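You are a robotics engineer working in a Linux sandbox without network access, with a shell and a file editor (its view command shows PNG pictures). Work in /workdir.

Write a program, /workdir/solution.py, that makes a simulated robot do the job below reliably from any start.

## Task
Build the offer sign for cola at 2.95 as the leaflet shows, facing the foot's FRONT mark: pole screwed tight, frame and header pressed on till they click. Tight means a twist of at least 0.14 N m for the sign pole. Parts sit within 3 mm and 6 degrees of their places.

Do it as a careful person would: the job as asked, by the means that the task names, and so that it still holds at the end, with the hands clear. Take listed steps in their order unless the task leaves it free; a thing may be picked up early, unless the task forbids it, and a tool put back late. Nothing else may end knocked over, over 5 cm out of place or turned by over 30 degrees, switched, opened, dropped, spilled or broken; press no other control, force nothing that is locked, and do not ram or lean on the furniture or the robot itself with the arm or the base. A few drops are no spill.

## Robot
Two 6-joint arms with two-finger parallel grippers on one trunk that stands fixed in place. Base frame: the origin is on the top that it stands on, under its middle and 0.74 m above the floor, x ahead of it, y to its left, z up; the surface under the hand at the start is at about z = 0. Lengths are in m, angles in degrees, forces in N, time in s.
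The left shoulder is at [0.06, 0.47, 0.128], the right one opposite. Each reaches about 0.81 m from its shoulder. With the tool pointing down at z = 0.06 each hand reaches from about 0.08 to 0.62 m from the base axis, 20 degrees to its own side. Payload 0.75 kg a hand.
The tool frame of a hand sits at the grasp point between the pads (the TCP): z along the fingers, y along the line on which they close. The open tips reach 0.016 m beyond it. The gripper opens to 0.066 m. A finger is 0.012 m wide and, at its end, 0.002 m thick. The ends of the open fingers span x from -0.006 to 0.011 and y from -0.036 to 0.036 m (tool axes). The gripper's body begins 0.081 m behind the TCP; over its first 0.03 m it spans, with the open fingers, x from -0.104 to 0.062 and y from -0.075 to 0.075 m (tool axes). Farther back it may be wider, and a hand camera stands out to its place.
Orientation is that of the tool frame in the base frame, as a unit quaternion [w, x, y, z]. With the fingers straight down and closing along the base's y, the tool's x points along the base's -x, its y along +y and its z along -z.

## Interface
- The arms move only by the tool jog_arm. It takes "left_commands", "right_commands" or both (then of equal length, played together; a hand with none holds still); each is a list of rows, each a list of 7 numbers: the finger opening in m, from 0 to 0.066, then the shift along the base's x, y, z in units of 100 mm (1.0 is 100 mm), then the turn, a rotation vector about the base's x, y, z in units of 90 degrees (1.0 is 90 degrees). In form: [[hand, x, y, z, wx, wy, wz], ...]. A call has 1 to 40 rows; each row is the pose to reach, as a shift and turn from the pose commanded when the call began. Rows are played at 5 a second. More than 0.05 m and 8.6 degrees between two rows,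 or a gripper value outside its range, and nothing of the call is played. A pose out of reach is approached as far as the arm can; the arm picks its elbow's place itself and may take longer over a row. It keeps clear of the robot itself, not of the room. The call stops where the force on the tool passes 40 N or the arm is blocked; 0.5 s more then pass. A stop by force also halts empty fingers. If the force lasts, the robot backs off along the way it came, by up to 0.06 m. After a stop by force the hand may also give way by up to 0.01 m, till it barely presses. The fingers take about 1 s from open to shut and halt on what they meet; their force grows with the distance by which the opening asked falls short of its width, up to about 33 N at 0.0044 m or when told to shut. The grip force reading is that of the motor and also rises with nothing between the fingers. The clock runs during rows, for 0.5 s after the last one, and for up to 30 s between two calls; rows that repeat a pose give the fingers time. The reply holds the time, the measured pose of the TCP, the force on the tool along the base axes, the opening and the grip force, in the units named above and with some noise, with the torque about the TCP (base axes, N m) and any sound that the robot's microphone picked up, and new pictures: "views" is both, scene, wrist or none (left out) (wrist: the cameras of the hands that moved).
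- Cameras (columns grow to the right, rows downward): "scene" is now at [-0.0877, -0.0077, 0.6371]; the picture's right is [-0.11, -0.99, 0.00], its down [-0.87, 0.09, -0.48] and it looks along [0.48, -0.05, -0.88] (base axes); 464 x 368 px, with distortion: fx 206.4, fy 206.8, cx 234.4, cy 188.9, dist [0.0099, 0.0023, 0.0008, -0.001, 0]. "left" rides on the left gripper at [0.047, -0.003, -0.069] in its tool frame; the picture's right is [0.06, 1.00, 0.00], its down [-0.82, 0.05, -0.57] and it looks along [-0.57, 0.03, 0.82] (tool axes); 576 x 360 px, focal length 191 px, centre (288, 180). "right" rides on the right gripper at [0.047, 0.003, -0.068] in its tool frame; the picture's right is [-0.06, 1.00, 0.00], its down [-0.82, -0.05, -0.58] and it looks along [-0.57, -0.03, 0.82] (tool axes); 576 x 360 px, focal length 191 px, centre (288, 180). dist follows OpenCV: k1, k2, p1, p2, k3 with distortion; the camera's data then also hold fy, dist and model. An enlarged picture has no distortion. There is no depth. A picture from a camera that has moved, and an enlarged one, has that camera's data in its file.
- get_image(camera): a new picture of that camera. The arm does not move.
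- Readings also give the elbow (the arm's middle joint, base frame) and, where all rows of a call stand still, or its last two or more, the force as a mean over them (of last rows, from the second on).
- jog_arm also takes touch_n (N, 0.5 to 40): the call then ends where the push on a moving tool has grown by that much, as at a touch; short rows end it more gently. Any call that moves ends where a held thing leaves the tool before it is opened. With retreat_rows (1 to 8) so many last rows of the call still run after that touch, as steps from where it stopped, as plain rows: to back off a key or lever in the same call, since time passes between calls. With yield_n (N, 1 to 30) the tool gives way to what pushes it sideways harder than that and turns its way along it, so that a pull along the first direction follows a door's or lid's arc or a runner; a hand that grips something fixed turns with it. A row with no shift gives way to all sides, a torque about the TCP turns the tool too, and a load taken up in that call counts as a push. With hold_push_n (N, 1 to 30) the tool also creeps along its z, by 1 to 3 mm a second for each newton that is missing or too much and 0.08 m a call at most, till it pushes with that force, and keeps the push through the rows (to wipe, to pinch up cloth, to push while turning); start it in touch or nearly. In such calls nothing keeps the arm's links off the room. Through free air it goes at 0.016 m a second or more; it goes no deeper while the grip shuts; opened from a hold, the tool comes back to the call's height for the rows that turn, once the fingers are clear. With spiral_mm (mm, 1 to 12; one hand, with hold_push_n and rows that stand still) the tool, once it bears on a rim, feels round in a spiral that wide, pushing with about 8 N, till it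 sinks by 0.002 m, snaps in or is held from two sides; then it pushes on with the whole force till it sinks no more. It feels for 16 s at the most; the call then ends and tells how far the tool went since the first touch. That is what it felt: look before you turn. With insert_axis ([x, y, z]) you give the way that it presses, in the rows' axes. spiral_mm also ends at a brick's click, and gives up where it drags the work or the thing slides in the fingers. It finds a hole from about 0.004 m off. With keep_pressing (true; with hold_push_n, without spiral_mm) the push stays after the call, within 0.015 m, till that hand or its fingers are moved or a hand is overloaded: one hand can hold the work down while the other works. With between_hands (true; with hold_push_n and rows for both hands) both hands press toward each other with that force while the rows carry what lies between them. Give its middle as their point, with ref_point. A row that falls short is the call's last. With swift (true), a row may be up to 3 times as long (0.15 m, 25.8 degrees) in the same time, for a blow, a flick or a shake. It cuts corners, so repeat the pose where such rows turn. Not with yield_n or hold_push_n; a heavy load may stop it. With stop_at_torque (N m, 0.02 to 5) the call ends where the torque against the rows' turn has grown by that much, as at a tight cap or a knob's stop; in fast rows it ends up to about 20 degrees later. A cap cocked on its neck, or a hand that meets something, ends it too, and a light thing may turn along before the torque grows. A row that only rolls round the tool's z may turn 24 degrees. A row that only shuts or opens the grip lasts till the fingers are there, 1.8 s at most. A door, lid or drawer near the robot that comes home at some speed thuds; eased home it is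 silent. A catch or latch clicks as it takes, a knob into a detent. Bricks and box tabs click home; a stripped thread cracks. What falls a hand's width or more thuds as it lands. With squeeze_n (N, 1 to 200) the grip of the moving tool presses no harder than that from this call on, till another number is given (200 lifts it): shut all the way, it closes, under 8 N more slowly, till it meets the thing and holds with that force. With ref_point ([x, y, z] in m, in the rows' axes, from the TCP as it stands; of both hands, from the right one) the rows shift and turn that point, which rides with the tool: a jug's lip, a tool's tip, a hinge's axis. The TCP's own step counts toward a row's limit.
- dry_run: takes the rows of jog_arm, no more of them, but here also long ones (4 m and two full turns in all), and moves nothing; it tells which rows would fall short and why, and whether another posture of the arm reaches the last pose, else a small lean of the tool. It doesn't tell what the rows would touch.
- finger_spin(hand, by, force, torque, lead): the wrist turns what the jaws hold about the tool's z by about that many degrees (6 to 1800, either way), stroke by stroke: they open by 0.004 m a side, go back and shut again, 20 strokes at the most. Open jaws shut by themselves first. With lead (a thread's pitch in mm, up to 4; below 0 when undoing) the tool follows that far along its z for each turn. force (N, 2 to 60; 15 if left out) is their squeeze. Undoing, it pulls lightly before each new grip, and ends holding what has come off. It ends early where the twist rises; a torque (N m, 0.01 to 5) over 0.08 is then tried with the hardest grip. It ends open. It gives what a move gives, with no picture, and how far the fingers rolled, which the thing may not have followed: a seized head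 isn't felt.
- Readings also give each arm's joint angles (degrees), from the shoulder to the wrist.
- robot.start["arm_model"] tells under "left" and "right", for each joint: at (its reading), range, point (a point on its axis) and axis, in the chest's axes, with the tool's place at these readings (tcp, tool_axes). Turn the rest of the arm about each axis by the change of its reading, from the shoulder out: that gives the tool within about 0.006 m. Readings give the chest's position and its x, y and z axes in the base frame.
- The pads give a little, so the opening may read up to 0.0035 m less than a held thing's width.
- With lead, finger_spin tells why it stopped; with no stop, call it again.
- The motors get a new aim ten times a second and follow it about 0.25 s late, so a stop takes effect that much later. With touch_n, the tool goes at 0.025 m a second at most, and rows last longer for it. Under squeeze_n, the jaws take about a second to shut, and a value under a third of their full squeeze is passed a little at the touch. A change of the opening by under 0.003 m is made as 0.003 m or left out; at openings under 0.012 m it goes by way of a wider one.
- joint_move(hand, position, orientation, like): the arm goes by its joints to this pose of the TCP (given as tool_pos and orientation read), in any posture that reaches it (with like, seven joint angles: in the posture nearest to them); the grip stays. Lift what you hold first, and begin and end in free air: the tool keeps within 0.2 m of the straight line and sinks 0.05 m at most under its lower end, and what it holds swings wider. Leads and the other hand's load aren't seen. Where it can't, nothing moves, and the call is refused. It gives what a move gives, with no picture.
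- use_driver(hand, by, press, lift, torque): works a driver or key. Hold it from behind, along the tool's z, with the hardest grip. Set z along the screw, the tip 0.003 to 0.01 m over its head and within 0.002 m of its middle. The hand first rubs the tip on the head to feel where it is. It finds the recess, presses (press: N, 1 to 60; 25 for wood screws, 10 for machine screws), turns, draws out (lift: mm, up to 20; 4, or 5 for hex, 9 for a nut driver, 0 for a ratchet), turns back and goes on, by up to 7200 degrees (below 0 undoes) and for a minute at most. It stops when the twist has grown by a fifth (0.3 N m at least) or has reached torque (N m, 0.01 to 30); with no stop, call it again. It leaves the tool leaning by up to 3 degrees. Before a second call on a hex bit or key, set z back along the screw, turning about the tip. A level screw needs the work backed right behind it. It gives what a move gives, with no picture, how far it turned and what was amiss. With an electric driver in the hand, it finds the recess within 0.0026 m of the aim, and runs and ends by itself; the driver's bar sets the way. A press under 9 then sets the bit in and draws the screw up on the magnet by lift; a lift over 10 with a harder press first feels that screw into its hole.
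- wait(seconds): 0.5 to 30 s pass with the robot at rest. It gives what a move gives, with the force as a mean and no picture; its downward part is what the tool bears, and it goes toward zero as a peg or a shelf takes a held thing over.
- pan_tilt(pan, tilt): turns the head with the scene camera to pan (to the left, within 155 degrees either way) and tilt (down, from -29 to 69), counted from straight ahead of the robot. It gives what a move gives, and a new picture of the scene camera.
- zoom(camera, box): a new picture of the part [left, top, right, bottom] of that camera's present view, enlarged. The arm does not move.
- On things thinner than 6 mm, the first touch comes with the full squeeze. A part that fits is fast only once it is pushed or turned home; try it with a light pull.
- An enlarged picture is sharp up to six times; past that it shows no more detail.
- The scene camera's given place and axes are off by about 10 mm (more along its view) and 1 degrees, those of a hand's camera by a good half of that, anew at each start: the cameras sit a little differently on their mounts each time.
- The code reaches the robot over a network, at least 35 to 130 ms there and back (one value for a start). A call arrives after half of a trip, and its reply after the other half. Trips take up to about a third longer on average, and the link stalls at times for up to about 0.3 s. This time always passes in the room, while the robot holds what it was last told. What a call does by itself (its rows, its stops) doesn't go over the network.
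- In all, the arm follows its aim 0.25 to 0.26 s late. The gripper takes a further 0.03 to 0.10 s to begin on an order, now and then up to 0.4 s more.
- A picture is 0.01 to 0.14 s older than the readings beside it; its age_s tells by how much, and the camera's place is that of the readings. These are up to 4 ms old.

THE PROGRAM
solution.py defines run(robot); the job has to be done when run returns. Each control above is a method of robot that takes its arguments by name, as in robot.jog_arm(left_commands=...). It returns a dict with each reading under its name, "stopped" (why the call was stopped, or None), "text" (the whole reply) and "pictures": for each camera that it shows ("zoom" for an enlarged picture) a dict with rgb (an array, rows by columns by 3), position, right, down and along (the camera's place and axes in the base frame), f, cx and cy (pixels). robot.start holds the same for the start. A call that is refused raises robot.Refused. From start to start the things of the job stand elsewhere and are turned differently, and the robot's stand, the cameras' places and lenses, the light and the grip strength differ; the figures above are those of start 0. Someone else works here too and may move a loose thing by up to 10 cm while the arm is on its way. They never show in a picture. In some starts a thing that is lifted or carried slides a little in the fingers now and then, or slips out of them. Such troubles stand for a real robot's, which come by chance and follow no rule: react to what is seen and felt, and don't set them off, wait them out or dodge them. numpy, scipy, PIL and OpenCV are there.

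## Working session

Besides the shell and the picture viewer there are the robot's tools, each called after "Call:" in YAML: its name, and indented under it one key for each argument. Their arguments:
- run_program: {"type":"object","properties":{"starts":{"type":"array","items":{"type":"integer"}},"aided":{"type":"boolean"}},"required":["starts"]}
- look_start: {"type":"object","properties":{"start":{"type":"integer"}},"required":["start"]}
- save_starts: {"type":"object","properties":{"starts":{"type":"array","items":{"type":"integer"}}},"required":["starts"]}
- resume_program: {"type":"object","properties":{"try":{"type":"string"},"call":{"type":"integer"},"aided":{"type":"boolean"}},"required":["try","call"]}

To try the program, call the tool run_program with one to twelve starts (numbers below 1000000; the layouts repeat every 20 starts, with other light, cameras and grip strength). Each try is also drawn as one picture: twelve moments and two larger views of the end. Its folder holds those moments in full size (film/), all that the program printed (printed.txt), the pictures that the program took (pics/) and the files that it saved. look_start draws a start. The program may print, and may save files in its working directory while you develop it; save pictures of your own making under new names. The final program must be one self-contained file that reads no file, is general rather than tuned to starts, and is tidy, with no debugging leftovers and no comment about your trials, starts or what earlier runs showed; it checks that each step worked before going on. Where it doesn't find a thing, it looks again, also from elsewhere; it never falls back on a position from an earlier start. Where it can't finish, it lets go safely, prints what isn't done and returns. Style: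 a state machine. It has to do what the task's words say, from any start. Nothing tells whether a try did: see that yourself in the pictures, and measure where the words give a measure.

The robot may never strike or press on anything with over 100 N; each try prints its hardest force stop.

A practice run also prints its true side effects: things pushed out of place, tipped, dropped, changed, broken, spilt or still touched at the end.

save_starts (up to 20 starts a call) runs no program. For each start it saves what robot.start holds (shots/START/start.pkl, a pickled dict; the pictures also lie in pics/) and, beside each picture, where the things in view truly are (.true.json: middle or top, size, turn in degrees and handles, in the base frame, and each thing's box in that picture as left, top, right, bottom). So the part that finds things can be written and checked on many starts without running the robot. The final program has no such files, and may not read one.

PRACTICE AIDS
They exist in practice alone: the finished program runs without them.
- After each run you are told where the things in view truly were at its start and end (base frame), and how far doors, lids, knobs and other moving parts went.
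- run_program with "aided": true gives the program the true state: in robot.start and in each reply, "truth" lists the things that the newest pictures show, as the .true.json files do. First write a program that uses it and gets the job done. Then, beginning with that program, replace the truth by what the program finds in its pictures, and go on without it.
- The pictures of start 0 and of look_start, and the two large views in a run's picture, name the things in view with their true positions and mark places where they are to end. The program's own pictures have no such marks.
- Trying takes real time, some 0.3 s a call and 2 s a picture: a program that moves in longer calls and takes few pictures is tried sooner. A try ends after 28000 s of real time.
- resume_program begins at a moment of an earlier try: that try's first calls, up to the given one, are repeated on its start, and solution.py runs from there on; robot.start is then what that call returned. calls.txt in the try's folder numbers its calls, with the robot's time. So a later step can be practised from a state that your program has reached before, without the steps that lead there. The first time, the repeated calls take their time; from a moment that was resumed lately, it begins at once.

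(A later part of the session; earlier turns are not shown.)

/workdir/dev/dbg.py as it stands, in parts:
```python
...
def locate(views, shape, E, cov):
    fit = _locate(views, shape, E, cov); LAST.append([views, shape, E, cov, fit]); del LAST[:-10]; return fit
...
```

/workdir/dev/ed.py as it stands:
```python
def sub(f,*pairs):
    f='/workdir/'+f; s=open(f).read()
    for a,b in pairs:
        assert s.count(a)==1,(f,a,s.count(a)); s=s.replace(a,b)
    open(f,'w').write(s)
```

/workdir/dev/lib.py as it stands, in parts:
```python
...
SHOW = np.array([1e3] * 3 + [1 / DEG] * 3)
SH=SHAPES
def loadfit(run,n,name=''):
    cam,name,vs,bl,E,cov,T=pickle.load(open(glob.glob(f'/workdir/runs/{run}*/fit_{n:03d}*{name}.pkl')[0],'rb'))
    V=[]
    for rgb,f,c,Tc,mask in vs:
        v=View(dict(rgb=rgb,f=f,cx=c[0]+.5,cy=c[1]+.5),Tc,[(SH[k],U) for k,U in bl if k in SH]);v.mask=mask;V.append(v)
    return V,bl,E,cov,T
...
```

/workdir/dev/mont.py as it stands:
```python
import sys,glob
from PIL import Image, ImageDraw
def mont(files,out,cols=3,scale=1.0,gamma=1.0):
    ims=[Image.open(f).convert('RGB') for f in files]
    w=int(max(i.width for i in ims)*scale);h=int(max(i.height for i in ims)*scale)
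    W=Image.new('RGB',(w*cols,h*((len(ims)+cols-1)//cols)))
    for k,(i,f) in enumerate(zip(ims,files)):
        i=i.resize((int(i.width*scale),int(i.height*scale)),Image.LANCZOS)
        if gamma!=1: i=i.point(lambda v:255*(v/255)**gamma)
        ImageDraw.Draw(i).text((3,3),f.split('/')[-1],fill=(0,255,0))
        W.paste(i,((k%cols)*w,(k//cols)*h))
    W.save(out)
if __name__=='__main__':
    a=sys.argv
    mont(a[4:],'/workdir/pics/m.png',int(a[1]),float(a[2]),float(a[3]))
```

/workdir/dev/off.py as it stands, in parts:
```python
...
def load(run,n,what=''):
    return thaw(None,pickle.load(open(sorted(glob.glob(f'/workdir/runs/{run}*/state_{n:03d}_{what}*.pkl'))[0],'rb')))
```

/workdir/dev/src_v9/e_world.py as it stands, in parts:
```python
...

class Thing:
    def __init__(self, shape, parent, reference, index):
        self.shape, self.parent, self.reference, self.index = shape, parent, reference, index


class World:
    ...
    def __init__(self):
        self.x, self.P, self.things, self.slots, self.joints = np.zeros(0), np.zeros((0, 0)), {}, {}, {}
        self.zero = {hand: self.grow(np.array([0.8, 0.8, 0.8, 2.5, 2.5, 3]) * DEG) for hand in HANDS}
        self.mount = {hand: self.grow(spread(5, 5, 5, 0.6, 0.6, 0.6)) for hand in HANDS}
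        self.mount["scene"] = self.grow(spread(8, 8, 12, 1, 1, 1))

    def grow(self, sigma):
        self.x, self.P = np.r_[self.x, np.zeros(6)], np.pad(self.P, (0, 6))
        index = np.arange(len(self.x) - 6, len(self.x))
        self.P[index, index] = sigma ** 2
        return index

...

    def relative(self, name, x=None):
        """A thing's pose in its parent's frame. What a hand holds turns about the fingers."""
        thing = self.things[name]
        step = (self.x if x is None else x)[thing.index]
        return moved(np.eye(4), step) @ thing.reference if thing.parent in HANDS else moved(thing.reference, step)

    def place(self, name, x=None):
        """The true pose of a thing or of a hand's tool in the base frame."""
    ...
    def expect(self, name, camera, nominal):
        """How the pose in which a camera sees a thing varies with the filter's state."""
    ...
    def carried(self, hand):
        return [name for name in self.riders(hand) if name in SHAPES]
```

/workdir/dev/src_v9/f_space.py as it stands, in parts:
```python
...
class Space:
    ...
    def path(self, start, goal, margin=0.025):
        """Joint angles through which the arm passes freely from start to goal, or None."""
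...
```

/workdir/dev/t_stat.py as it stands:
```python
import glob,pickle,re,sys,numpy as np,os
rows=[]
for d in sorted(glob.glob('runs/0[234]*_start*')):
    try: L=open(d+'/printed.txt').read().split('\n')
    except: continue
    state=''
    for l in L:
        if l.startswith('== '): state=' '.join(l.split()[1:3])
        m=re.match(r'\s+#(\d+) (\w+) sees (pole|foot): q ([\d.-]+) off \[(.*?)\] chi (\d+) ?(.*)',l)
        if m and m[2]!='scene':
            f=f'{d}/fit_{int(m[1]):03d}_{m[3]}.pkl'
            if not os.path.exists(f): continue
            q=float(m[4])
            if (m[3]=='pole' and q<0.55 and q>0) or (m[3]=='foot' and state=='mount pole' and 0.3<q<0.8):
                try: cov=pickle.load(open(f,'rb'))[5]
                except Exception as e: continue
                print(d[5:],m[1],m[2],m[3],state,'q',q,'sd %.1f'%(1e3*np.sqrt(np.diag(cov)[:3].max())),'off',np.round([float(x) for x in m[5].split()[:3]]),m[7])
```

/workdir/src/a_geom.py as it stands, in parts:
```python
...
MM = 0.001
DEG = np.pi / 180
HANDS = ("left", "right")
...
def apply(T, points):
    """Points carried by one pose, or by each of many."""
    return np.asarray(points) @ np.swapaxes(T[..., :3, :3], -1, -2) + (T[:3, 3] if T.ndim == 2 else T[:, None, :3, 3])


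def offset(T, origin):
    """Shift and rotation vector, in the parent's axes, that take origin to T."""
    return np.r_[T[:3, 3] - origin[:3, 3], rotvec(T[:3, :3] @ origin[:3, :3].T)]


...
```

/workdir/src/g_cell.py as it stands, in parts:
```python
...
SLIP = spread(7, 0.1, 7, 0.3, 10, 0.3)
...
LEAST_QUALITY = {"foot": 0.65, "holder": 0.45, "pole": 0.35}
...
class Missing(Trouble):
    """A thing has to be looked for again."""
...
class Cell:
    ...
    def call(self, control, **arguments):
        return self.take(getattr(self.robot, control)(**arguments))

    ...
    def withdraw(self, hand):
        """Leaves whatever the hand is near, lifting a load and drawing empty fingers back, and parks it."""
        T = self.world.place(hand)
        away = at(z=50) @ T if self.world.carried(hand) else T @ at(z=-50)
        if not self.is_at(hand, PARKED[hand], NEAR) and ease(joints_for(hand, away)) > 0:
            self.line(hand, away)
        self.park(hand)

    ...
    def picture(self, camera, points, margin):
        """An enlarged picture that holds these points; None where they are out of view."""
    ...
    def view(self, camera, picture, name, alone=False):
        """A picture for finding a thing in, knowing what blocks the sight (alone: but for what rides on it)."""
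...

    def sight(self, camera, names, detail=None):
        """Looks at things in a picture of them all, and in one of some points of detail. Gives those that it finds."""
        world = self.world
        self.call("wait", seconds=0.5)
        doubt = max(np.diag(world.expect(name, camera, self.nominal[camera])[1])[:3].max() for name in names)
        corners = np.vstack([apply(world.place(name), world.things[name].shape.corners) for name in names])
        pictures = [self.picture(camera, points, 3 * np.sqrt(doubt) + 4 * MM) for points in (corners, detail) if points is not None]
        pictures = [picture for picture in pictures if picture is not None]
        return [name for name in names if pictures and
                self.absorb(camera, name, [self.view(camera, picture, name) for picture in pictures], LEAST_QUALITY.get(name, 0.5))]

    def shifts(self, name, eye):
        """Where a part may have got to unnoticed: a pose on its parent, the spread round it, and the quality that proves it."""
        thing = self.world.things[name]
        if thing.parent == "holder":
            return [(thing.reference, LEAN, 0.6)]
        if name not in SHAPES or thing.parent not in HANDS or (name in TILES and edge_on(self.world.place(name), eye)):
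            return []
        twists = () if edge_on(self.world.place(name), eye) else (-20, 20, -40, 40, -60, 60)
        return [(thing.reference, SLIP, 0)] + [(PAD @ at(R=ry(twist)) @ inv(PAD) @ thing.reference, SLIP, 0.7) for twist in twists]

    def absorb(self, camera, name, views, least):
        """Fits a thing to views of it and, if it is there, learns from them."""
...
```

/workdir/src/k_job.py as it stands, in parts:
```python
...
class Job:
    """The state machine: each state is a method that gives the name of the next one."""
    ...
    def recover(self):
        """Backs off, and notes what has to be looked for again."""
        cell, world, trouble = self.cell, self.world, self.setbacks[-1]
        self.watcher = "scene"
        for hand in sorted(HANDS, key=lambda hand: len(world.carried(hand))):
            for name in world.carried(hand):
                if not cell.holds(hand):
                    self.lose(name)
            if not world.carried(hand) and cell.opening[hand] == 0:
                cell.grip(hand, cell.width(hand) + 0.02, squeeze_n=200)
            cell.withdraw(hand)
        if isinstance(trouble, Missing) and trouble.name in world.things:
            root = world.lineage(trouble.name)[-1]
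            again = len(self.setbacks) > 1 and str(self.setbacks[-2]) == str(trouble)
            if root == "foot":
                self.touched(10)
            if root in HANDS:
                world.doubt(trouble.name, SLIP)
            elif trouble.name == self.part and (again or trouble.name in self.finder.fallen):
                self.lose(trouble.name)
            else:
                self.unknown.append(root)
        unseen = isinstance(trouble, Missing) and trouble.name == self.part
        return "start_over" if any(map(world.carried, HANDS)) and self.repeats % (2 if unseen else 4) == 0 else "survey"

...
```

```bash
cd /workdir && export OMP_NUM_THREADS=1 OPENBLAS_NUM_THREADS=1 && tail -12 src/j_plan.py && grep -n "#4[0-9] " runs/044_start207/printed.txt | head -20 && cat > dev/t_retry.py <<'E'
exec(open('/workdir/dev/lib.py').read())
for run,n,name in [('044_start207',46,'foot'),('044_start207',46,'pole'),('044_start200',72,'foot')]:
    try: V,bl,E,cov,T=loadfit(run,n,name)
    except Exception as e: print(run,n,name,e); continue
    print(run,n,name,'sd',np.sqrt(np.diag(cov))*SHOW)
    for k in range(6):
        t=time.time(); f=locate(V,SH[name],E,cov); e=offset(f.T,E)
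        g=locate(V,SH[name],f.T,cov/6)
        print('  q %.2f'%f.quality,np.round(e*SHOW,1),'chi %.0f'%(e@np.linalg.solve(cov,e)),'| again q %.2f'%g.quality,np.round(offset(g.T,E)*SHOW,1),'%.1fs'%(time.time()-t))
E
python3 dev/t_retry.py
```

```text
def free_place(cell, hand):
    """A tool pose, leaning as now, at which the hand's load is down on the clearest part of the table."""
    space, R = cell.space(hand), cell.world.place(hand)[:3, :3]
    height = 2 * MM - (space.points @ R.T)[:, 2].min()
    T = np.array([pose((x, y, height), rz(yaw) @ R) for x, y, yaw in RANDOM.uniform((0.1, -0.45, -180), (0.45, 0.45, 180), (400, 3))])
    easy = np.minimum(ease(joints_for(hand, T)), ease(joints_for(hand, at(z=60) @ T))) > 15
    room = gap(apply(T, space.points[::4]), space.solids, 0.15) * easy
    if room.max() < 0.03:
        raise Trouble("there is no room to set the part down")
    return T[room.argmax()]
27:    #43 right sees foot: q 0.99 off [-3.4 12.5  0.4  0.2  0.   1.4] chi 2 
28:    #43 right sees pole: q 0.64 off [-0.1 -0.  -0.8 -0.2  0.4 -0. ] chi 1 
29:    #46 left sees foot: q 0.60 off [-13.7 -12.2  -4.6  -0.6   0.1  -2.9] chi 4 REJECTED
30:    #46 left sees pole: q 0.36 off [18.8 23.5 -0.5 -0.7  0.6  4.6] chi 3 
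31:    #46 MISPLACED [ -7.7 -14.1  51.6  -0.8   1.9  -2. ] in hand [-0.1 -0.2 -0.5  0.2 -0.7  0.2]
32:    #48 arrive right: [-1.1  0.2 -0.4] [-0.3 -0.1  0.1 -0.   0.3 -0.1]
044_start207 46 foot sd [14.755 13.941 18.262  2.634  3.136  3.17 ]
  q 0.60 [-13.7 -12.2  -4.6  -0.6   0.1  -2.8] chi 4 | again q 0.60 [-13.6 -12.3  -4.6  -0.6   0.1  -2.9] 0.6s
  q 0.60 [-13.7 -12.2  -4.6  -0.6   0.1  -2.9] chi 4 | again q 0.60 [-13.6 -12.3  -4.6  -0.6   0.1  -2.9] 0.6s
  q 0.60 [-13.7 -12.2  -4.6  -0.6   0.1  -2.9] chi 4 | again q 0.60 [-13.6 -12.3  -4.6  -0.6   0.1  -2.9] 0.6s
  q 0.60 [-13.7 -12.2  -4.6  -0.6   0.1  -2.9] chi 4 | again q 0.60 [-13.6 -12.3  -4.6  -0.6   0.1  -2.9] 0.6s
  q 0.60 [-13.7 -12.2  -4.6  -0.6   0.1  -2.9] chi 4 | again q 0.60 [-13.6 -12.3  -4.6  -0.6   0.1  -2.9] 0.6s
  q 0.60 [-13.7 -12.2  -4.6  -0.6   0.1  -2.9] chi 4 | again q 0.60 [-13.6 -12.3  -4.6  -0.6   0.1  -2.9] 0.6s
044_start207 46 pole sd [14.462 13.95  18.752  2.684  3.173  3.213]
  q 0.46 [ 22.9  16.9 -18.9   1.6   1.1   3. ] chi 6 | again q 0.47 [ 23.7  16.4 -18.9   1.7   0.9   2.9] 0.4s
  q 0.46 [ 23.   16.9 -18.9   1.6   1.1   3. ] chi 6 | again q 0.47 [ 23.8  16.3 -18.9   1.7   0.9   2.9] 0.4s
  q 0.46 [ 23.1  16.8 -18.9   1.6   1.1   2.9] chi 6 | again q 0.46 [ 23.8  16.3 -18.9   1.7   1.    2.9] 0.4s
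  q 0.46 [ 22.9  16.9 -18.9   1.6   1.1   3. ] chi 6 | again q 0.47 [ 23.7  16.4 -18.9   1.7   0.9   2.9] 0.4s
  q 0.46 [ 23.1  16.8 -18.9   1.6   1.1   2.9] chi 6 | again q 0.47 [ 23.8  16.3 -18.9   1.7   1.    2.9] 0.4s
  q 0.47 [  5.9  30.3 -35.9   2.7   3.4   4.2] chi 9 | again q 0.47 [  5.4  30.7 -35.9   2.7   3.4   4.2] 0.4s
044_start200 72 foot sd [12.878  8.085  4.533  0.765  2.442  4.292]
  q 1.00 [ 6.8  4.4  2.6 -0.5 -2.2 -1.4] chi 2 | again q 1.00 [ 6.8  4.5  2.7 -0.5 -2.3 -1.4] 0.5s
  q 0.99 [ 5.  -5.9  2.7 -0.5 -2.4 -1.4] chi 2 | again q 0.99 [ 5.  -5.9  2.7 -0.5 -2.4 -1.4] 0.5s
  q 1.00 [ 6.8  4.4  2.6 -0.5 -2.2 -1.4] chi 2 | again q 1.00 [ 6.8  4.5  2.7 -0.5 -2.3 -1.4] 0.5s
  q 0.99 [ 5.  -5.9  2.7 -0.5 -2.4 -1.4] chi 2 | again q 0.99 [ 5.  -5.9  2.7 -0.5 -2.4 -1.4] 0.4s
  q 0.99 [ 5.  -5.9  2.7 -0.5 -2.4 -1.4] chi 2 | again q 0.99 [ 5.  -5.9  2.7 -0.5 -2.4 -1.4] 0.5s
  q 1.00 [ 6.8  4.4  2.6 -0.5 -2.2 -1.4] chi 2 | again q 1.00 [ 6.8  4.5  2.7 -0.5 -2.3 -1.4] 0.5s
```

```bash
cd /workdir && sed -n 27,75p runs/044_start207/printed.txt | cut -c1-170; python3 dev/mont.py 1 1 1 runs/044_start207/fit_046_left_foot.jpg runs/044_start207/fit_046_left_pole.jpg
```

```text
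    #43 right sees foot: q 0.99 off [-3.4 12.5  0.4  0.2  0.   1.4] chi 2 
    #43 right sees pole: q 0.64 off [-0.1 -0.  -0.8 -0.2  0.4 -0. ] chi 1 
    #46 left sees foot: q 0.60 off [-13.7 -12.2  -4.6  -0.6   0.1  -2.9] chi 4 REJECTED
    #46 left sees pole: q 0.36 off [18.8 23.5 -0.5 -0.7  0.6  4.6] chi 3 
    #46 MISPLACED [ -7.7 -14.1  51.6  -0.8   1.9  -2. ] in hand [-0.1 -0.2 -0.5  0.2 -0.7  0.2]
    #48 arrive right: [-1.1  0.2 -0.4] [-0.3 -0.1  0.1 -0.   0.3 -0.1]
    #52 arrive right: [-2.2  0.2 -1. ] [ 0.4  1.2 -0.3] [-0.7 -0.1  0.7] [ 0.3  0.5 -0.  -0.2  0.2  0.4]
    #55 right sees foot: q 0.98 off [-0.5 -0.  -0.7  0.1  0.1  0.1] chi 0 
    #55 right sees pole: q 0.62 off [-0.2 -0.3 -3.4 -0.2  0.3 -0. ] chi 10 
    #58 left sees foot: q 0.20 off [-0.2  2.2 -0.8  1.  -0.5 -1.4] chi 6 REJECTED
    #58 left sees pole: q 0.38 off [-9.3 -6.9  2.9 -0.3  1.1 -0.1] chi 3 SLID1 from q 0.22
    #58 MISPLACED [-11.9  -0.5  15.2  -0.2   1.6   0.2] in hand [-8.7 -0.2 -8.8  0.2 -2.   0.2]
      there? False [-11.9  -0.5  -0.8  -0.2   1.6   0.2]
    #59 jog_arm t=115.3 stopped=stopped in row 13 (right hand): the held thing left the tool; the commanded pose is now the measured one | 
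Setback in mount: the right arm was stopped.
== recover pole #59 t=115.3 cpu=45 
== survey pole #64 t=132.5 cpu=45 
    #65 changes at [369.1  29.7  57.4] [ 461.8 -472.5   14.8] [ 391.7 -466.8   34.3] [201.   90.9  63. ] [   7.9 -198.6    9.9] [  20.7 -290.3    7.7] [  42.4 -486.1   13
    #66 scene sees foot: q 1.11 off [ 1.1 -5.1  0.6  0.1 -0.1 -0.6] chi 2 
    #66 scene sees holder: q 0.86 off [ 0.2 -0.   0.  -0.   0.  -0. ] chi 0 
    #66 scene sees frame: q 0.00 off [0. 0. 0. 0. 0. 0.] chi 0 REJECTED
    #66 scene sees header: q 0.98 off [ 0.1 -0.1 -0.   0.   0.   0.1] chi 0 
    #67 scene sees foot: q 1.10 off [-0.  -0.   0.2 -0.  -0.  -0.1] chi 0 
    #67 scene sees holder: q 0.00 off [0. 0. 0. 0. 0. 0.] chi 0 REJECTED
    #67 scene sees frame: q 0.87 off [-0.   0.  -0.2  0.1 -0.1  0. ] chi 0 
    #67 scene sees header: q 0.97 off [ 0.6  0.  -0.6  0.   0.1 -0.1] chi 0 
    #72 examined pole by scene: best 0.85 flipped 0.00 elsewhere 0.26 on None mid [387.6  42.5  11.9] z [ 0.6  0.7 -0.4] y [0.2 0.3 0.9] cpu 59
    #72 scene sees pole: q 0.85 off [ 0.2  0.8 -1.3 -2.   1.1 -1.4] chi 1 
== pick pole #72 t=132.5 cpu=61 left pad [ 0.  0. 44.] z [-0.  -1.  -0.3] x [ 0.   0.3 -1. ] open 42
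    #75 left sees foot: q 0.41 off [35.4  8.6 -7.2  0.5 -4.3  0.1] chi 15 REJECTED
    #75 left sees holder: q 0.00 off [0. 0. 0. 0. 0. 0.] chi 0 REJECTED
    #75 left sees frame: q 0.13 off [ 4.2  0.9 -1.4  0.1 -0.7  0.5] chi 0 REJECTED
    #75 left sees header: q 0.00 off [0. 0. 0. 0. 0. 0.] chi 0 REJECTED
    #75 examined pole by left: best 0.83 flipped 0.36 elsewhere 0.22 on None mid [410.7  43.   -2. ] z [ 0.6  0.7 -0.3] y [0.2 0.2 1. ] cpu 66
    #75 left sees pole: q 0.75 off [ 22.1   0.5 -19.5   1.7  -3.1  -1.6] chi 21 
    #78 left sees pole: q 0.76 off [-2.6 -2.3 -0.6 -0.9 -0.7  0.1] chi 15 
      there? False [ -3.8   0.6 -28.2  -1.1  -0.6  -0.3]
    #80 arrive left: [-1.3  3.6  2.9] [ 0.2  0.6  1.  -0.1  0.  -0.1]
    #82 left sees pole: q 0.79 off [-1.8 -0.9  0.2 -0.6 -0.4 -0.2] chi 5 
      there? True [-1.6  0.1  1.4 -0.7  0.  -0.5]
    #84 left shut on 20.8 force 27.7
    #87 left sees pole: q 0.68 off [ 0.  -0.5  0.8 -0.   0.4  0.6] chi 1 
== mount pole #87 t=177.4 cpu=70 left pad [-0.1 -1.2 44.7] z [ 0.  -1.  -0.3] x [ 0.   0.3 -1. ] open 42
    #93 left sees foot: q 0.00 off [0. 0. 0. 0. 0. 0.] chi 0 REJECTED
    #93 left sees pole: q 0.73 off [ 3.3 -1.3 -0.2 -1.5 -3.4 -0.1] chi 4 
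    #96 right sees foot: q 1.12 off [ 5.3  0.3  1.9 -0.1 -0.7 -0.4] chi 1 
    #96 right sees pole: q 0.75 off [ 6.9 17.5 -6.4  1.   0.4  3.4] chi 19 
    #96 MISPLACED [16.3 -3.2 43.8 -2.8 -1.2  2.9] in hand [-0.1 -0.3  2.9  0.1 -3.4 -0.5]
    #102 arrive left: [-0.7  0.   0.2] [ 0.9 -0.5  0.2] [-0.7 -0.6  0.2] [ 0.1 -0.6  0.8] [ 0.8  0.3 -0.1] [ 0.2  0.4 -0.9  0.2 -0.1  0.4]
```

View /workdir/pics/m.png

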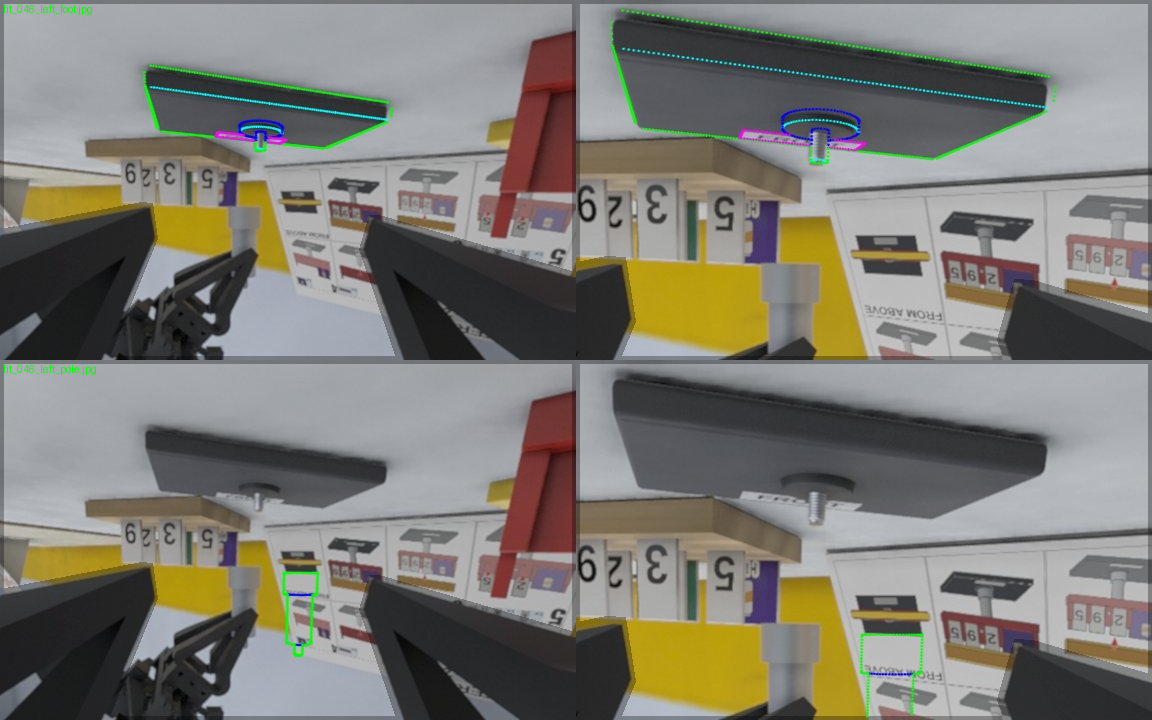

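```bash
cd /workdir && export OMP_NUM_THREADS=1 && python3 dev/t_stat.py | awk '{ if ($4=="foot" && $8<0.72) print; else if ($4=="pole" && $10>5) print }' | cut -c1-140
```

```text
023_start13 39 right foot mount pole q 0.68 sd 17.7 off [ 3. -1. -9.] 
024_start22 55 left foot mount pole q 0.58 sd 8.5 off [-1.  2.  2.] REJECTED
024_start22 67 left foot mount pole q 0.57 sd 1.2 off [ 1. -0. -0.] REJECTED
024_start22 75 left foot mount pole q 0.56 sd 0.8 off [ 1. -0. -0.] REJECTED
024_start22 81 left foot mount pole q 0.53 sd 0.7 off [ 0. -0. -0.] REJECTED
024_start22 87 left foot mount pole q 0.54 sd 0.6 off [ 0.  0. -0.] REJECTED
024_start22 92 left foot mount pole q 0.53 sd 0.8 off [ 1.  0. -0.] REJECTED
024_start29 70 left foot mount pole q 0.69 sd 0.5 off [0. 0. 0.] 
024_start29 75 left foot mount pole q 0.69 sd 0.4 off [0. 0. 0.] 
024_start29 80 left foot mount pole q 0.69 sd 0.3 off [0. 0. 0.] 
024_start29 85 left foot mount pole q 0.67 sd 0.6 off [0. 1. 0.] 
028_start29 76 left foot mount pole q 0.69 sd 0.9 off [0. 0. 0.] 
028_start29 87 left foot mount pole q 0.68 sd 0.9 off [-0.  0.  0.] 
029_start44 89 left foot mount pole q 0.69 sd 1.6 off [ 1. -0.  0.] 
032_start51 71 left foot mount pole q 0.48 sd 10.4 off [-10.  -8.  -8.] REJECTED
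033_start102 70 left foot mount pole q 0.64 sd 8.0 off [-2.  6.  3.] REJECTED
033_start102 80 left foot mount pole q 0.57 sd 1.5 off [-1.  0.  0.] REJECTED
033_start102 87 left foot mount pole q 0.63 sd 1.0 off [ 1. -1.  0.] REJECTED
033_start102 95 left foot mount pole q 0.63 sd 1.0 off [ 1. -0.  0.] REJECTED
033_start117 69 left foot mount pole q 0.62 sd 0.9 off [-0. -0.  0.] REJECTED
033_start118 111 left pole pick pole q 0.45 sd 8.9 off [ 0.  0. -0.] 
033_start118 121 left pole pick pole q 0.43 sd 9.4 off [-0. -0.  0.] 
033_start118 134 left pole pick pole q 0.44 sd 9.5 off [ 0.  0. -1.] 
033_start118 144 left pole pick pole q 0.45 sd 9.6 off [ 0.  0. -0.] 
033_start118 154 left pole pick pole q 0.46 sd 9.7 off [-0. -0. -0.] 
033_start118 164 left pole pick pole q 0.43 sd 9.7 off [2. 1. 2.] 
033_start119 85 right foot mount pole q 0.69 sd 1.1 off [-1. -1. -0.] 
033_start119 92 right foot mount pole q 0.67 sd 0.7 off [-1. -0. -0.] 
033_start119 105 right foot mount pole q 0.65 sd 0.9 off [-1. -0. -0.] 
036_start112 23 left pole pick pole q 0.54 sd 16.4 off [-1. -0.  9.] 
037_start112 23 left pole pick pole q 0.52 sd 16.4 off [-1.  0.  8.] 
039_start103 141 right pole pick pole q 0.47 sd 11.7 off [  3.   0. -10.] SLID1 from q 0.29
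039_start103 176 right foot mount pole q 0.7 sd 1.5 off [0. 0. 0.] 
039_start103 212 right foot mount pole q 0.62 sd 1.7 off [0. 1. 0.] REJECTED
042_start36 48 right foot mount pole q 0.71 sd 17.0 off [23.  3. 13.] 
042_start36 73 right foot mount pole q 0.61 sd 1.0 off [0. 0. 1.] REJECTED
044_start200 82 left foot mount pole q 0.7 sd 1.9 off [-0.  1. -1.] 
044_start200 99 right foot mount pole q 0.7 sd 1.0 off [-1.  2.  0.] 
044_start200 99 right pole mount pole q 0.51 sd 11.5 off [1. 6. 1.] SLID1 from q 0.20
044_start207 46 left foot mount pole q 0.6 sd 18.3 off [-14. -12.  -5.] REJECTED
044_start207 46 left pole mount pole q 0.36 sd 18.8 off [19. 24. -0.] 
044_start207 58 left pole mount pole q 0.38 sd 9.0 off [-9. -7.  3.] SLID1 from q 0.22
044_start209 80 left foot mount pole q 0.65 sd 0.9 off [-1. -0.  0.] 
044_start209 88 left foot mount pole q 0.66 sd 0.6 off [-0.  0. -0.] 
044_start209 96 left foot mount pole q 0.63 sd 0.8 off [-0.  0.  0.] REJECTED
```

```bash
cd /workdir && export OMP_NUM_THREADS=1 && cat > dev/t_stat2.py <<'E'
import glob,pickle,re,sys,numpy as np,os
for d in sorted(glob.glob('runs/0[234]*_start*')):
    try: L=open(d+'/printed.txt').read().split('\n')
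    except: continue
    state='';hand=''
    for l in L:
        if l.startswith('== '):
            state=' '.join(l.split()[1:3]); m=re.search(r' (left|right) pad',l); hand=m[1] if m else hand
        m=re.match(r'\s+#(\d+) (\w+) sees (foot): q ([\d.-]+) off \[(.*?)\] chi (\d+) ?(.*)',l)
        if m:
            q=float(m[4]); f=f'{d}/fit_{int(m[1]):03d}_{m[3]}.pkl'
            if 0.5<q<0.65 and m[2]!=hand and os.path.exists(f):
                try: cov=pickle.load(open(f,'rb'))[5]
                except Exception as e: continue
                sd=1e3*np.sqrt(np.diag(cov)[:3].max())
                print(d[5:],m[1],m[2],state,'q',q,'sd %.1f'%sd,'off',np.round([float(x) for x in m[5].split()[:3]]),'chi',m[6])
E
python3 dev/t_stat2.py | awk '{k=$1" "$3" "$4" "$5; if (!(k in s) || $9>3) print; s[k]=1}' | cut -c1-120 | tail -70
```

```text
024_start22 55 left mount pole q 0.58 sd 8.5 off [-1.  2.  2.] chi 6
024_start29 406 scene mount cola q 0.57 sd 4.3 off [-5.  4.  0.] chi 3
024_start29 421 scene mount cola q 0.54 sd 3.7 off [-1.  3.  0.] chi 1
032_start47 190 left check pole q 0.62 sd 7.0 off [-1.  3.  5.] chi 10
033_start100 497 left mount header q 0.53 sd 7.9 off [ 1. -1.  2.] chi 0
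033_start102 70 left mount pole q 0.64 sd 8.0 off [-2.  6.  3.] chi 6
033_start117 69 left mount pole q 0.62 sd 0.9 off [-0. -0.  0.] chi 2
036_start112 343 left survey frame q 0.52 sd 4.0 off [ 4. -5. -2.] chi 3
041_start103 932 left mount five q 0.58 sd 0.7 off [ 0. -0. -0.] chi 0
042_start36 73 right mount pole q 0.61 sd 1.0 off [0. 0. 1.] chi 19
044_start204 601 left check five q 0.52 sd 1.0 off [-0.  0. -0.] chi 0
044_start207 46 left mount pole q 0.6 sd 18.3 off [-14. -12.  -5.] chi 4
044_start209 96 left mount pole q 0.63 sd 0.8 off [-0.  0.  0.] chi 1
```

```bash
cd /workdir && python3 dev/mont.py 2 0.6 1 runs/024_start22/fit_055_left_foot.jpg runs/024_start29/fit_406_scene_foot.jpg runs/032_start47/fit_190_left_foot.jpg runs/033_start100/fit_497_left_foot.jpg runs/033_start102/fit_070_left_foot.jpg runs/033_start117/fit_069_left_foot.jpg runs/036_start112/fit_343_left_foot.jpg runs/041_start103/fit_932_left_foot.jpg runs/042_start36/fit_073_right_foot.jpg runs/044_start209/fit_096_left_foot.jpg
```

```text
(no output)
```

View /workdir/pics/m.png

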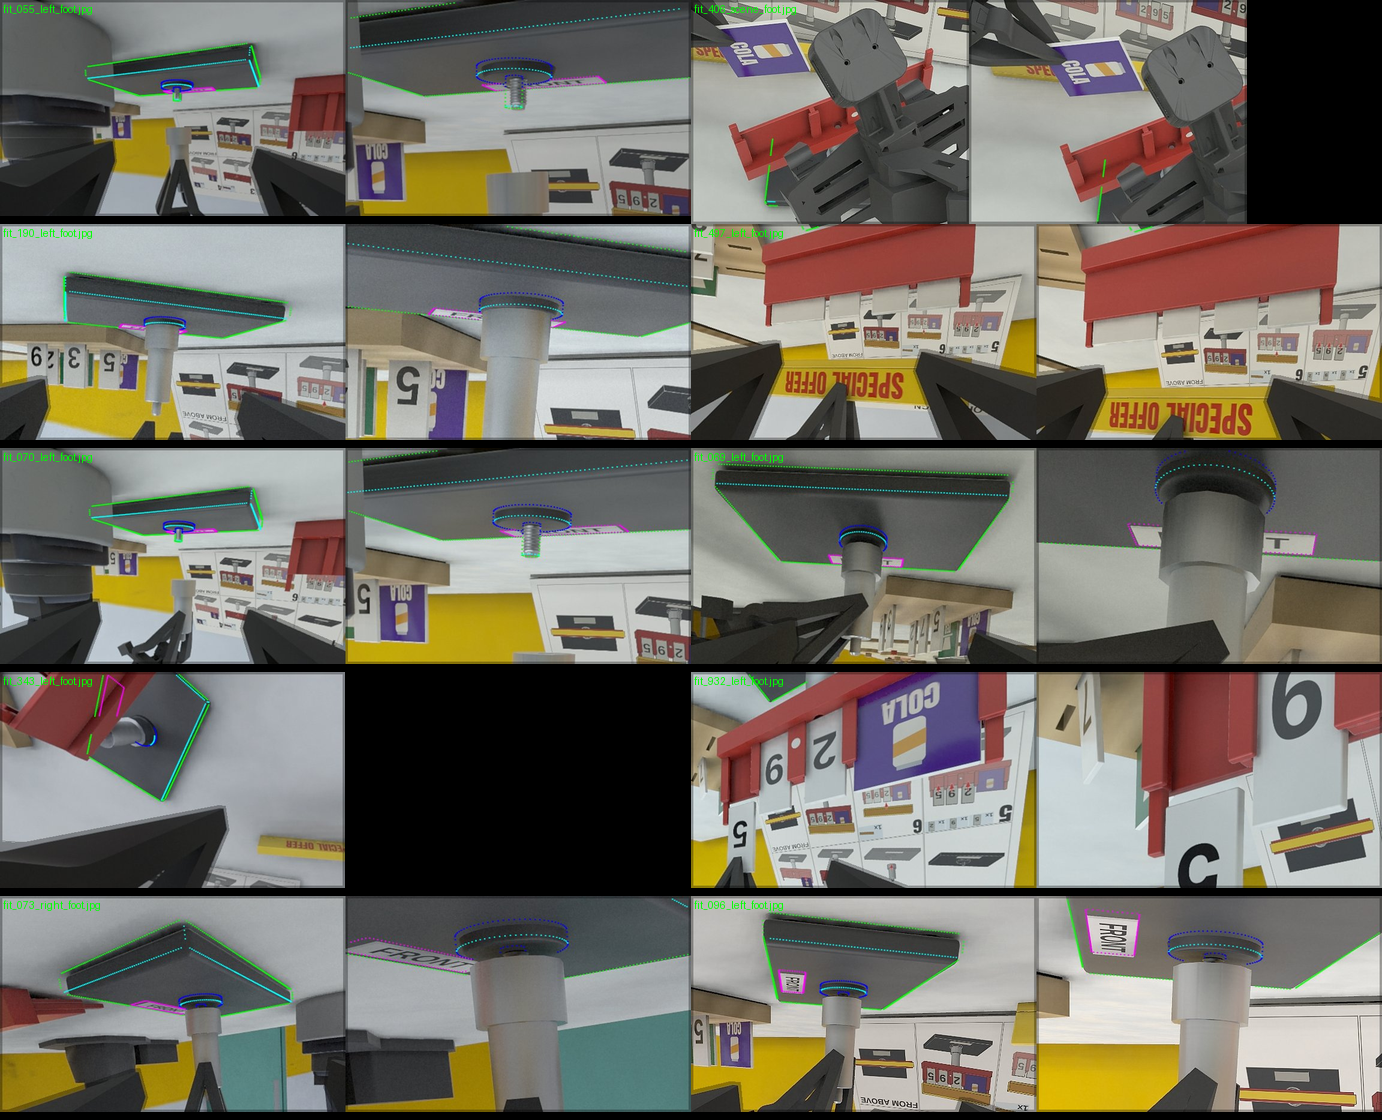

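```bash
cd /workdir && export OMP_NUM_THREADS=1 && grep -h "sees pole.*SLID" runs/0[234]*/printed.txt | cut -c1-130 | head -30; cp -r src dev/src_v10 && cat > /tmp/e.py <<'E'
exec(open('dev/ed.py').read())
sub('src/g_cell.py',
('''    def sight(self, camera, names, detail=None):
        """Looks at things in a picture of them all, and in one of some points of detail. Gives those that it finds."""
        world = self.world
        self.call("wait", seconds=0.5)
        doubt = max(np.diag(world.expect(name, camera, self.nominal[camera])[1])[:3].max() for name in names)
        corners = np.vstack([apply(world.place(name), world.things[name].shape.corners) for name in names])
        pictures = [self.picture(camera, points, 3 * np.sqrt(doubt) + 4 * MM) for points in (corners, detail) if points is not None]
        pictures = [picture for picture in pictures if picture is not None]
        return [name for name in names if pictures and
                self.absorb(camera, name, [self.view(camera, picture, name) for picture in pictures], LEAST_QUALITY.get(name, 0.5))]
''','''    def uncertainty(self, camera, name):
        """The standard deviation of the place in which a camera sees a thing."""
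        return np.sqrt(np.diag(self.world.expect(name, camera, self.nominal[camera])[1])[:3].max())

    def bar(self, camera, name):
        """The quality that a fit needs: less for the foot where a hand has a free view, more for the faint pole where it is sought widely."""
        if name == "foot" and camera in HANDS and not self.world.carried(camera):
            return 0.55
        if name == "pole" and self.uncertainty(camera, name) > 0.01:
            return 0.5
        return LEAST_QUALITY.get(name, 0.5)

    def sight(self, camera, names, detail=None):
        """Looks at things in a picture of them all, and in one of some points of detail. Gives those that it finds."""
        world = self.world
        self.call("wait", seconds=0.5)
        margin = 3 * max(self.uncertainty(camera, name) for name in names) + 4 * MM
        corners = np.vstack([apply(world.place(name), world.things[name].shape.corners) for name in names])
        pictures = [self.picture(camera, points, margin) for points in (corners, detail) if points is not None]
        pictures = [picture for picture in pictures if picture is not None]
        return [name for name in names if pictures and
                self.absorb(camera, name, [self.view(camera, picture, name) for picture in pictures], self.bar(camera, name))]
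'''))
E
python3 /tmp/e.py
```

```text
    #54 right sees pole: q 0.58 off [ 0.7 -0.9  0.7 -0.8  0.   0. ] chi 2 SLID1 from q 0.46
    #102 left sees pole: q 0.75 off [0.4 2.  0.2 2.7 0.  0. ] chi 1 SLID1 from q 0.49
    #59 left sees pole: q 0.61 off [ 0.8 -0.7  1.7 -0.3 -1.4  0. ] chi 1 SLID1 from q 0.47
    #141 right sees pole: q 0.47 off [ 2.6  0.4 -9.5  4.1 -7.1  0.3] chi 12 SLID1 from q 0.29
    #151 left sees pole: q 0.85 off [ 2.1 -4.   8.2 -0.2 -7.8 -0.5] chi 3 SLID1 from q 0.47
    #75 right sees pole: q 0.66 off [4.4 8.9 0.8 0.2 0.3 0.1] chi 11 SLID1 from q 0.24
    #85 right sees pole: q 0.56 off [ 2.4  6.3  0.8  1.6 -0.5  0.1] chi 4 SLID1 from q 0.24
    #99 right sees pole: q 0.51 off [ 1.4  6.4  1.3  3.4 -0.5  0.1] chi 1 SLID1 from q 0.20
    #58 left sees pole: q 0.38 off [-9.3 -6.9  2.9 -0.3  1.1 -0.1] chi 3 SLID1 from q 0.22
```

```bash
cd /workdir && cat > /tmp/e.py <<'E'
exec(open('dev/ed.py').read())
sub('src/g_cell.py',('return [(thing.reference, SLIP, 0)] +','return [(thing.reference, SLIP, 0.45)] +'))
sub('src/e_world.py',
('''class Thing:
''','''ZERO_ERROR = np.array([0.8, 0.8, 0.8, 2.5, 2.5, 3]) * DEG


class Thing:
'''),
('self.grow(np.array([0.8, 0.8, 0.8, 2.5, 2.5, 3]) * DEG) for hand','self.grow(ZERO_ERROR) for hand'),
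('''    def relative(self, name, x=None):
''','''    def distrust(self, hand):
        """A wrong fit may have misled what is known of the joints' errors."""
        self.P[self.zero[hand], self.zero[hand]] += (ZERO_ERROR / 3) ** 2

    def relative(self, name, x=None):
'''))
sub('src/k_job.py',
('''            cell.withdraw(hand)
        if isinstance(trouble, Missing) and''','''            cell.withdraw(hand)
            if self.repeats > 1:
                world.distrust(hand)
        if isinstance(trouble, Missing) and'''))
E
python3 /tmp/e.py && cat > dev/x_over.py <<'E'
# the held part goes unseen twice, so that it is set down and taken anew
OVER = dict(pole=2, frame=2, two=2, header=2)
_w2 = Job.watch
def watch(self):
    if self.world.carried(self.step.hand) and OVER.get(self.part, 0) > 0:
        OVER[self.part] -= 1; print('    INJECT', self.part); raise Missing(self.part)
    _w2(self)
Job.watch = watch
E
python3 dev/mk.py dev/x_over.py; cat dev/sum.py | head -50
```

```text
"""sum.py RUNPATTERN...: the notable events of runs"""
import re,sys,glob
for pat in sys.argv[1:]:
  for f in sorted(glob.glob(f'/workdir/runs/{pat}*/printed.txt')):
    out=[];arr=[];L=open(f).read().split('\n')
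    for l in L:
        l=re.sub(r'\s+',' ',l).replace('. ',' ').replace('.]',']').replace('[ ','[').replace('-0 ','0 ').strip()
        m=re.match(r'== (\w+) (\w*) ?#(\d+) t=(\S+) cpu=\d+ ?(\w*)',l)
        if m:
            if m[1]=='pick' : out.append(f'\n {m[2]}#{m[3]}{m[5][0]}')
            elif m[1]=='drag': out.append('DRAG')
            elif m[1]=='hand_over': out.append('HO')
            elif m[1] in('recover','give_up'): out.append(m[1].upper()+'#'+m[3])
            elif m[1]=='finish': out.append('t='+m[4])
            continue
        m=re.match(r'#(\d+) (\w+) sees (\w+): q (\S+) off (\[.*?\]) chi (\d+) ?(.*)',l)
        if m and ('SLID' in m[7] or (int(m[6])>20 and 'REJ' not in m[7])): out.append(f'<#{m[1]} {m[2][0]}:{m[3]} q{m[4]} {m[5]} {m[7]}>')
        m=re.match(r'#(\d+) push (-?\d+): off \[(\S+) (\S+) (\S+) .*F \[(.*)\]',l)
        if m: out.append(f'p{m[2]}:z{m[5]}/{float(m[6].split(",")[2]):.0f}N')
        m=re.match(r'#(\d+) arrive',l)
        if m: arr.append(l.count('['))
        if 'Setback' in l or 'Not done' in l or 'built' in l or 'Error' in l: out.append('{'+l+'}')
        if 'heard' in l: out.append(l.split('heard: ')[1])
        if 'stopped=stopped' in l and 'torque' not in l: out.append('{'+l[:110]+'}')
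    print('=====',f.split('/')[-2],'arrivals',len(arr),'tries',sum(arr),'of 7:',arr.count(7),' '.join(out))
```

Call:
run_program:
  starts: [207,36]

```text
start 207: the program ran to its end; ended at 696 s after 299 calls; force stops 5, the hardest at 40 N; side effects: offer frame is still touched; picture: runs/045_start207/film.png
truly, at the start (base frame, m): sign foot middle [0.322, -0.061, 0.016], turned 36.0 degrees; cola tile middle [0.459, -0.259, 0.043], turned -110.0 degrees; number two tile middle [0.375, -0.326, 0.043], turned -110.0 degrees; number nine tile middle [0.332, -0.286, 0.043], turned -110.0 degrees; number five tile middle [0.412, -0.228, 0.043], turned -110.0 degrees; sign pole middle [0.203, 0.084, 0.013], turned -136.0 degrees; price frame middle [0.325, 0.2, 0.042], turned -90.0 degrees; sign header middle [0.418, 0.182, 0.008], turned -67.0 degrees; number three tile middle [0.352, -0.23, 0.043], turned -110.0 degrees; number seven tile middle [0.394, -0.277, 0.043], turned -110.0 degrees; tile holder middle [0.394, -0.277, 0.011], turned -110.0 degrees; tea tile middle [0.431, -0.334, 0.043], turned -110.0 degrees; leaflet middle [0.654, -0.041, 0.133], turned -91.0 degrees
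truly, at the end (base frame, m): sign foot middle [0.35, -0.242, 0.016], turned 24.0 degrees; cola tile middle [0.503, -0.352, 0.043], turned -99.0 degrees; number two tile middle [0.433, -0.434, 0.043], turned -99.0 degrees; number nine tile middle [0.383, -0.404, 0.043], turned -99.0 degrees; number five tile middle [0.447, -0.331, 0.043], turned -99.0 degrees; sign pole middle [0.35, -0.242, 0.055], turned 46.0 degrees; price frame middle [0.35, -0.242, 0.123], turned 26.0 degrees; sign header middle [0.418, 0.182, 0.008], turned -67.0 degrees; number three tile middle [0.392, -0.344, 0.043], turned -99.0 degrees; number seven tile middle [0.442, -0.383, 0.043], turned -99.0 degrees; tile holder middle [0.438, -0.383, 0.011], turned -99.0 degrees; tea tile middle [0.49, -0.431, 0.043], turned -99.0 degrees; leaflet middle [0.654, -0.041, 0.133], turned -91.0 degrees
4.5 -0.3 -1.7  0.1]
      there? True [-0.1 -0.1 -5.9  0.1 -0.7  0.2]
    #277 arrive right: [-0.1  0.1 -1.5 -0.2  0.2  0. ]
    #278 push -6: off [ 0.5  0.4 11.   1.  -0.8 -0.1] F [0.2, 1.8, 24.1]
    #281 right sees foot: q 0.91 off [ 0.4 -0.1 -0.9  0.   0.1 -0. ] chi 1 
    #281 right sees frame: q 0.68 off [-2.2 -1.4  2.1 -4.5  5.4  0.3] chi 20 
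    #284 left sees foot: q 0.72 off [-0.6  0.2  0.8 -0.2 -0.1 -0. ] chi 6 
    #284 left sees frame: q 0.79 off [ 0.7 -0.5  0.8 -1.2  2.1 -0. ] chi 7 
    #284 MISPLACED [-0.4  0.4 13.2  0.3  5.5  0.2] in hand [ 6.4  0.1  3.7 -0.   5.2 -0.1]
    #285 jog_arm t=665.6 stopped=None | heard: snap
    #286 jog_arm t=667.9 stopped=stopped in row 8 (right hand): the arm was blocked; the commanded pose is now the measured one | 
Setback in mount: the right arm was stopped.
== recover frame #286 t=667.9 cpu=172 
    #290 jog_arm t=678.5 stopped=stopped in row 7 (right hand): the force on the tool passed its limit at 40 N (the readings are from after the stop); the commanded pose is now the measured one | 
Setback in recover: the right arm was stopped.
== recover frame #290 t=678.5 cpu=172 
    #292 jog_arm t=682.5 stopped=stopped in row 6 (right hand): the force on the tool passed its limit at 40 N (the readings are from after the stop); the commanded pose is now the measured one | 
Setback in recover: the right arm was stopped.
== recover frame #292 t=682.5 cpu=172 
    #294 jog_arm t=686.2 stopped=stopped in row 6 (right hand): the force on the tool passed its limit at 40 N (the readings are from after the stop); the commanded pose is now the measured one | 
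Setback in recover: the right arm was stopped.
== recover frame #294 t=686.2 cpu=172 
    #296 jog_arm t=689.9 stopped=stopped in row 6 (right hand): the arm was blocked; the commanded pose is now the measured one | 
Setback in recover: the right arm was stopped.
== give_up frame #296 t=689.9 cpu=172 
    #298 jog_arm t=693.6 stopped=stopped in row 6 (right hand): the force on the tool passed its limit at 40 N (the readings are from after the stop); the commanded pose is now the measured one | 
Setback in give_up: the right arm was stopped.
== finish frame #298 t=693.6 cpu=172 
    #299 jog_arm t=695.6 stopped=stopped in row 7 (right hand): the force on the tool passed its limit at 40 N (the readings are from after the stop); the commanded pose is now the measured one | 
Setback in finish: the right arm was stopped.
Not done: frame, cola, two, nine, five, header.

start 36: the program ran to its end; ended at 1812 s after 905 calls; force stops 0; side effects: none; picture: runs/045_start36/film.png
truly, at the start (base frame, m): sign foot middle [0.192, 0.052, 0.016], turned 172.0 degrees; cola tile middle [0.253, -0.165, 0.043], turned -105.0 degrees; number two tile middle [0.176, -0.239, 0.043], turned -105.0 degrees; number nine tile middle [0.129, -0.203, 0.043], turned -105.0 degrees; number five tile middle [0.203, -0.138, 0.043], turned -105.0 degrees; sign pole middle [0.146, 0.218, 0.037], turned -110.0 degrees; price frame middle [0.281, 0.244, 0.008], turned -103.0 degrees; sign header middle [0.399, 0.277, 0.008], turned 82.0 degrees; tea tile middle [0.232, -0.242, 0.043], turned -105.0 degrees; number seven tile middle [0.19, -0.189, 0.043], turned -105.0 degrees; number three tile middle [0.145, -0.145, 0.043], turned -105.0 degrees; tile holder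 middle [0.19, -0.189, 0.011], turned -105.0 degrees; leaflet middle [0.582, 0.145, 0.133], turned -93.0 degrees
truly, at the end (base frame, m): sign foot middle [0.19, 0.056, 0.016], turned 170.0 degrees; cola tile middle [0.249, 0.045, 0.131], turned 169.0 degrees; number two tile middle [0.195, 0.056, 0.131], turned 169.0 degrees; number nine tile middle [0.151, 0.064, 0.131], turned 169.0 degrees; number five tile middle [0.114, 0.072, 0.131], turned 168.0 degrees; sign pole middle [0.19, 0.056, 0.055], turned -43.0 degrees; price frame middle [0.19, 0.056, 0.123], turned 169.0 degrees; sign header middle [0.19, 0.056, 0.176], turned -11.0 degrees; tea tile middle [0.23, -0.243, 0.043], turned -106.0 degrees; number seven tile middle [0.189, -0.189, 0.043], turned -106.0 degrees; tile holder middle [0.189, -0.189, 0.011], turned -106.0 degrees; leaflet middle [0.582, 0.145, 0.133], turned -93.0 degrees; number three tile middle [0.145, -0.145, 0.043], turned -106.0 degrees
47.3 -1.1 -3.7 -0.9] in hand [ 2.4  0.2  1.7 -0.  -1.2  0. ]
    #874 arrive left: [ 0.6 -1.  -2.8] [ 0.9 -1.1 -1.5] [-0.6 -0.5 -0.1] [ 0.9 -0.3 -0.5] [-0.1 -0.3  0.3 -0.1  0.  -0.2]
    #876 arrive left: [ 0.8 -0.7 -1.1] [-0.  -0.3 -1.4  0.   0.1  0.1]
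    #879 left sees foot: q 1.15 off [ 0.7 -0.3 -0.5  0.   0.1  0.1] chi 1 
    #879 left sees frame: q 0.00 off [0. 0. 0. 0. 0. 0.] chi 0 REJECTED
    #879 left sees header: q 0.85 off [-1.   0.2 -1.4 -0.1 -0.2  0.1] chi 2 
    #882 right sees foot: q 0.00 off [0. 0. 0. 0. 0. 0.] chi 0 REJECTED
    #882 right sees frame: q 0.84 off [-0.  -0.3  0.1  0.2 -0.1 -0.1] chi 2 
    #882 right sees header: q 0.67 off [ 0.4 -1.2 -0.8 -0.8 -0.6  0.1] chi 3 
      frame on foot [ 0.2  0.   0.8 -0.1  0.  -2.4]
    #882 MISPLACED [ 0.1 -0.1 11.6  0.7  0.5  0.3] in hand [ 2.7  0.6  3.  -0.6 -0.6 -0.2]
      there? True [ 0.1 -0.1 -3.4  0.7  0.5  0.3]
    #885 arrive left: [-0.2 -1.  -0.5] [-0.8 -0.5 -0.8] [-0.1 -0.1  0.2 -0.1 -0.  -0.2]
    #886 push -6: off [ 0.3  1.   0.2 -0.1  0.   0.2] F [1.2, -0.8, 13.1]
    #889 left sees foot: q 1.14 off [-0.1  0.2 -0.5  0.1  0.2  0.1] chi 0 
    #889 left sees frame: q 0.00 off [0. 0. 0. 0. 0. 0.] chi 0 REJECTED
    #889 left sees header: q 0.86 off [-1.1  0.4 -0.2 -0.   0.2 -0. ] chi 1 
    #892 right sees foot: q 0.00 off [0. 0. 0. 0. 0. 0.] chi 0 REJECTED
    #892 right sees frame: q 0.85 off [-0.1 -0.7 -0.3  0.1 -0.1 -0. ] chi 3 
    #892 right sees header: q 0.83 off [ 0.4 -0.5  0.7 -0.2 -0.1 -0.1] chi 1 
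      frame on foot [ 0.2  0.   0.8 -0.1  0.  -2.3]
    #892 MISPLACED [-0.2 -1.3  1.1  0.5  0.   0.2] in hand [ 2.9  0.6  2.8 -0.8 -0.8 -0.3]
== press header #892 t=1787.5 cpu=312 
    #894 jog_arm t=1792.2 stopped=None | heard: snap
    #894 push -12: off [ 0.8  1.1  0.2  0.1 -0.1  0.4] F [1.9, -2.3, 13.7]
== check header #897 t=1796.9 cpu=312 
    #900 left sees foot: q 1.10 off [-0.7 -0.3  0.2 -0.   0.3 -0.1] chi 0 
    #900 left sees frame: q 0.00 off [0. 0. 0. 0. 0. 0.] chi 0 REJECTED
    #900 left sees header: q 0.97 off [ 0.2  1.  -0.9 -0.5 -0.1  0.7] chi 2 
    #903 right sees foot: q 0.00 off [0. 0. 0. 0. 0. 0.] chi 0 REJECTED
    #903 right sees frame: q 0.86 off [-0.6  0.1 -0.1  0.1  0.  -0.3] chi 1 
    #903 right sees header: q 0.81 off [ 0.8  0.3  0.7 -0.2  0.3  0. ] chi 3 
      frame on foot [ 0.2  0.   0.8 -0.1  0.  -2. ]
    #903 MISPLACED [-0.4 -0.2  0.4  0.4 -0.1  0.3]  [-0.4 -0.2  0.4  0.4 -0.1  0.3]
== finish  #903 t=1799.8 cpu=314 
The sign is built.
```

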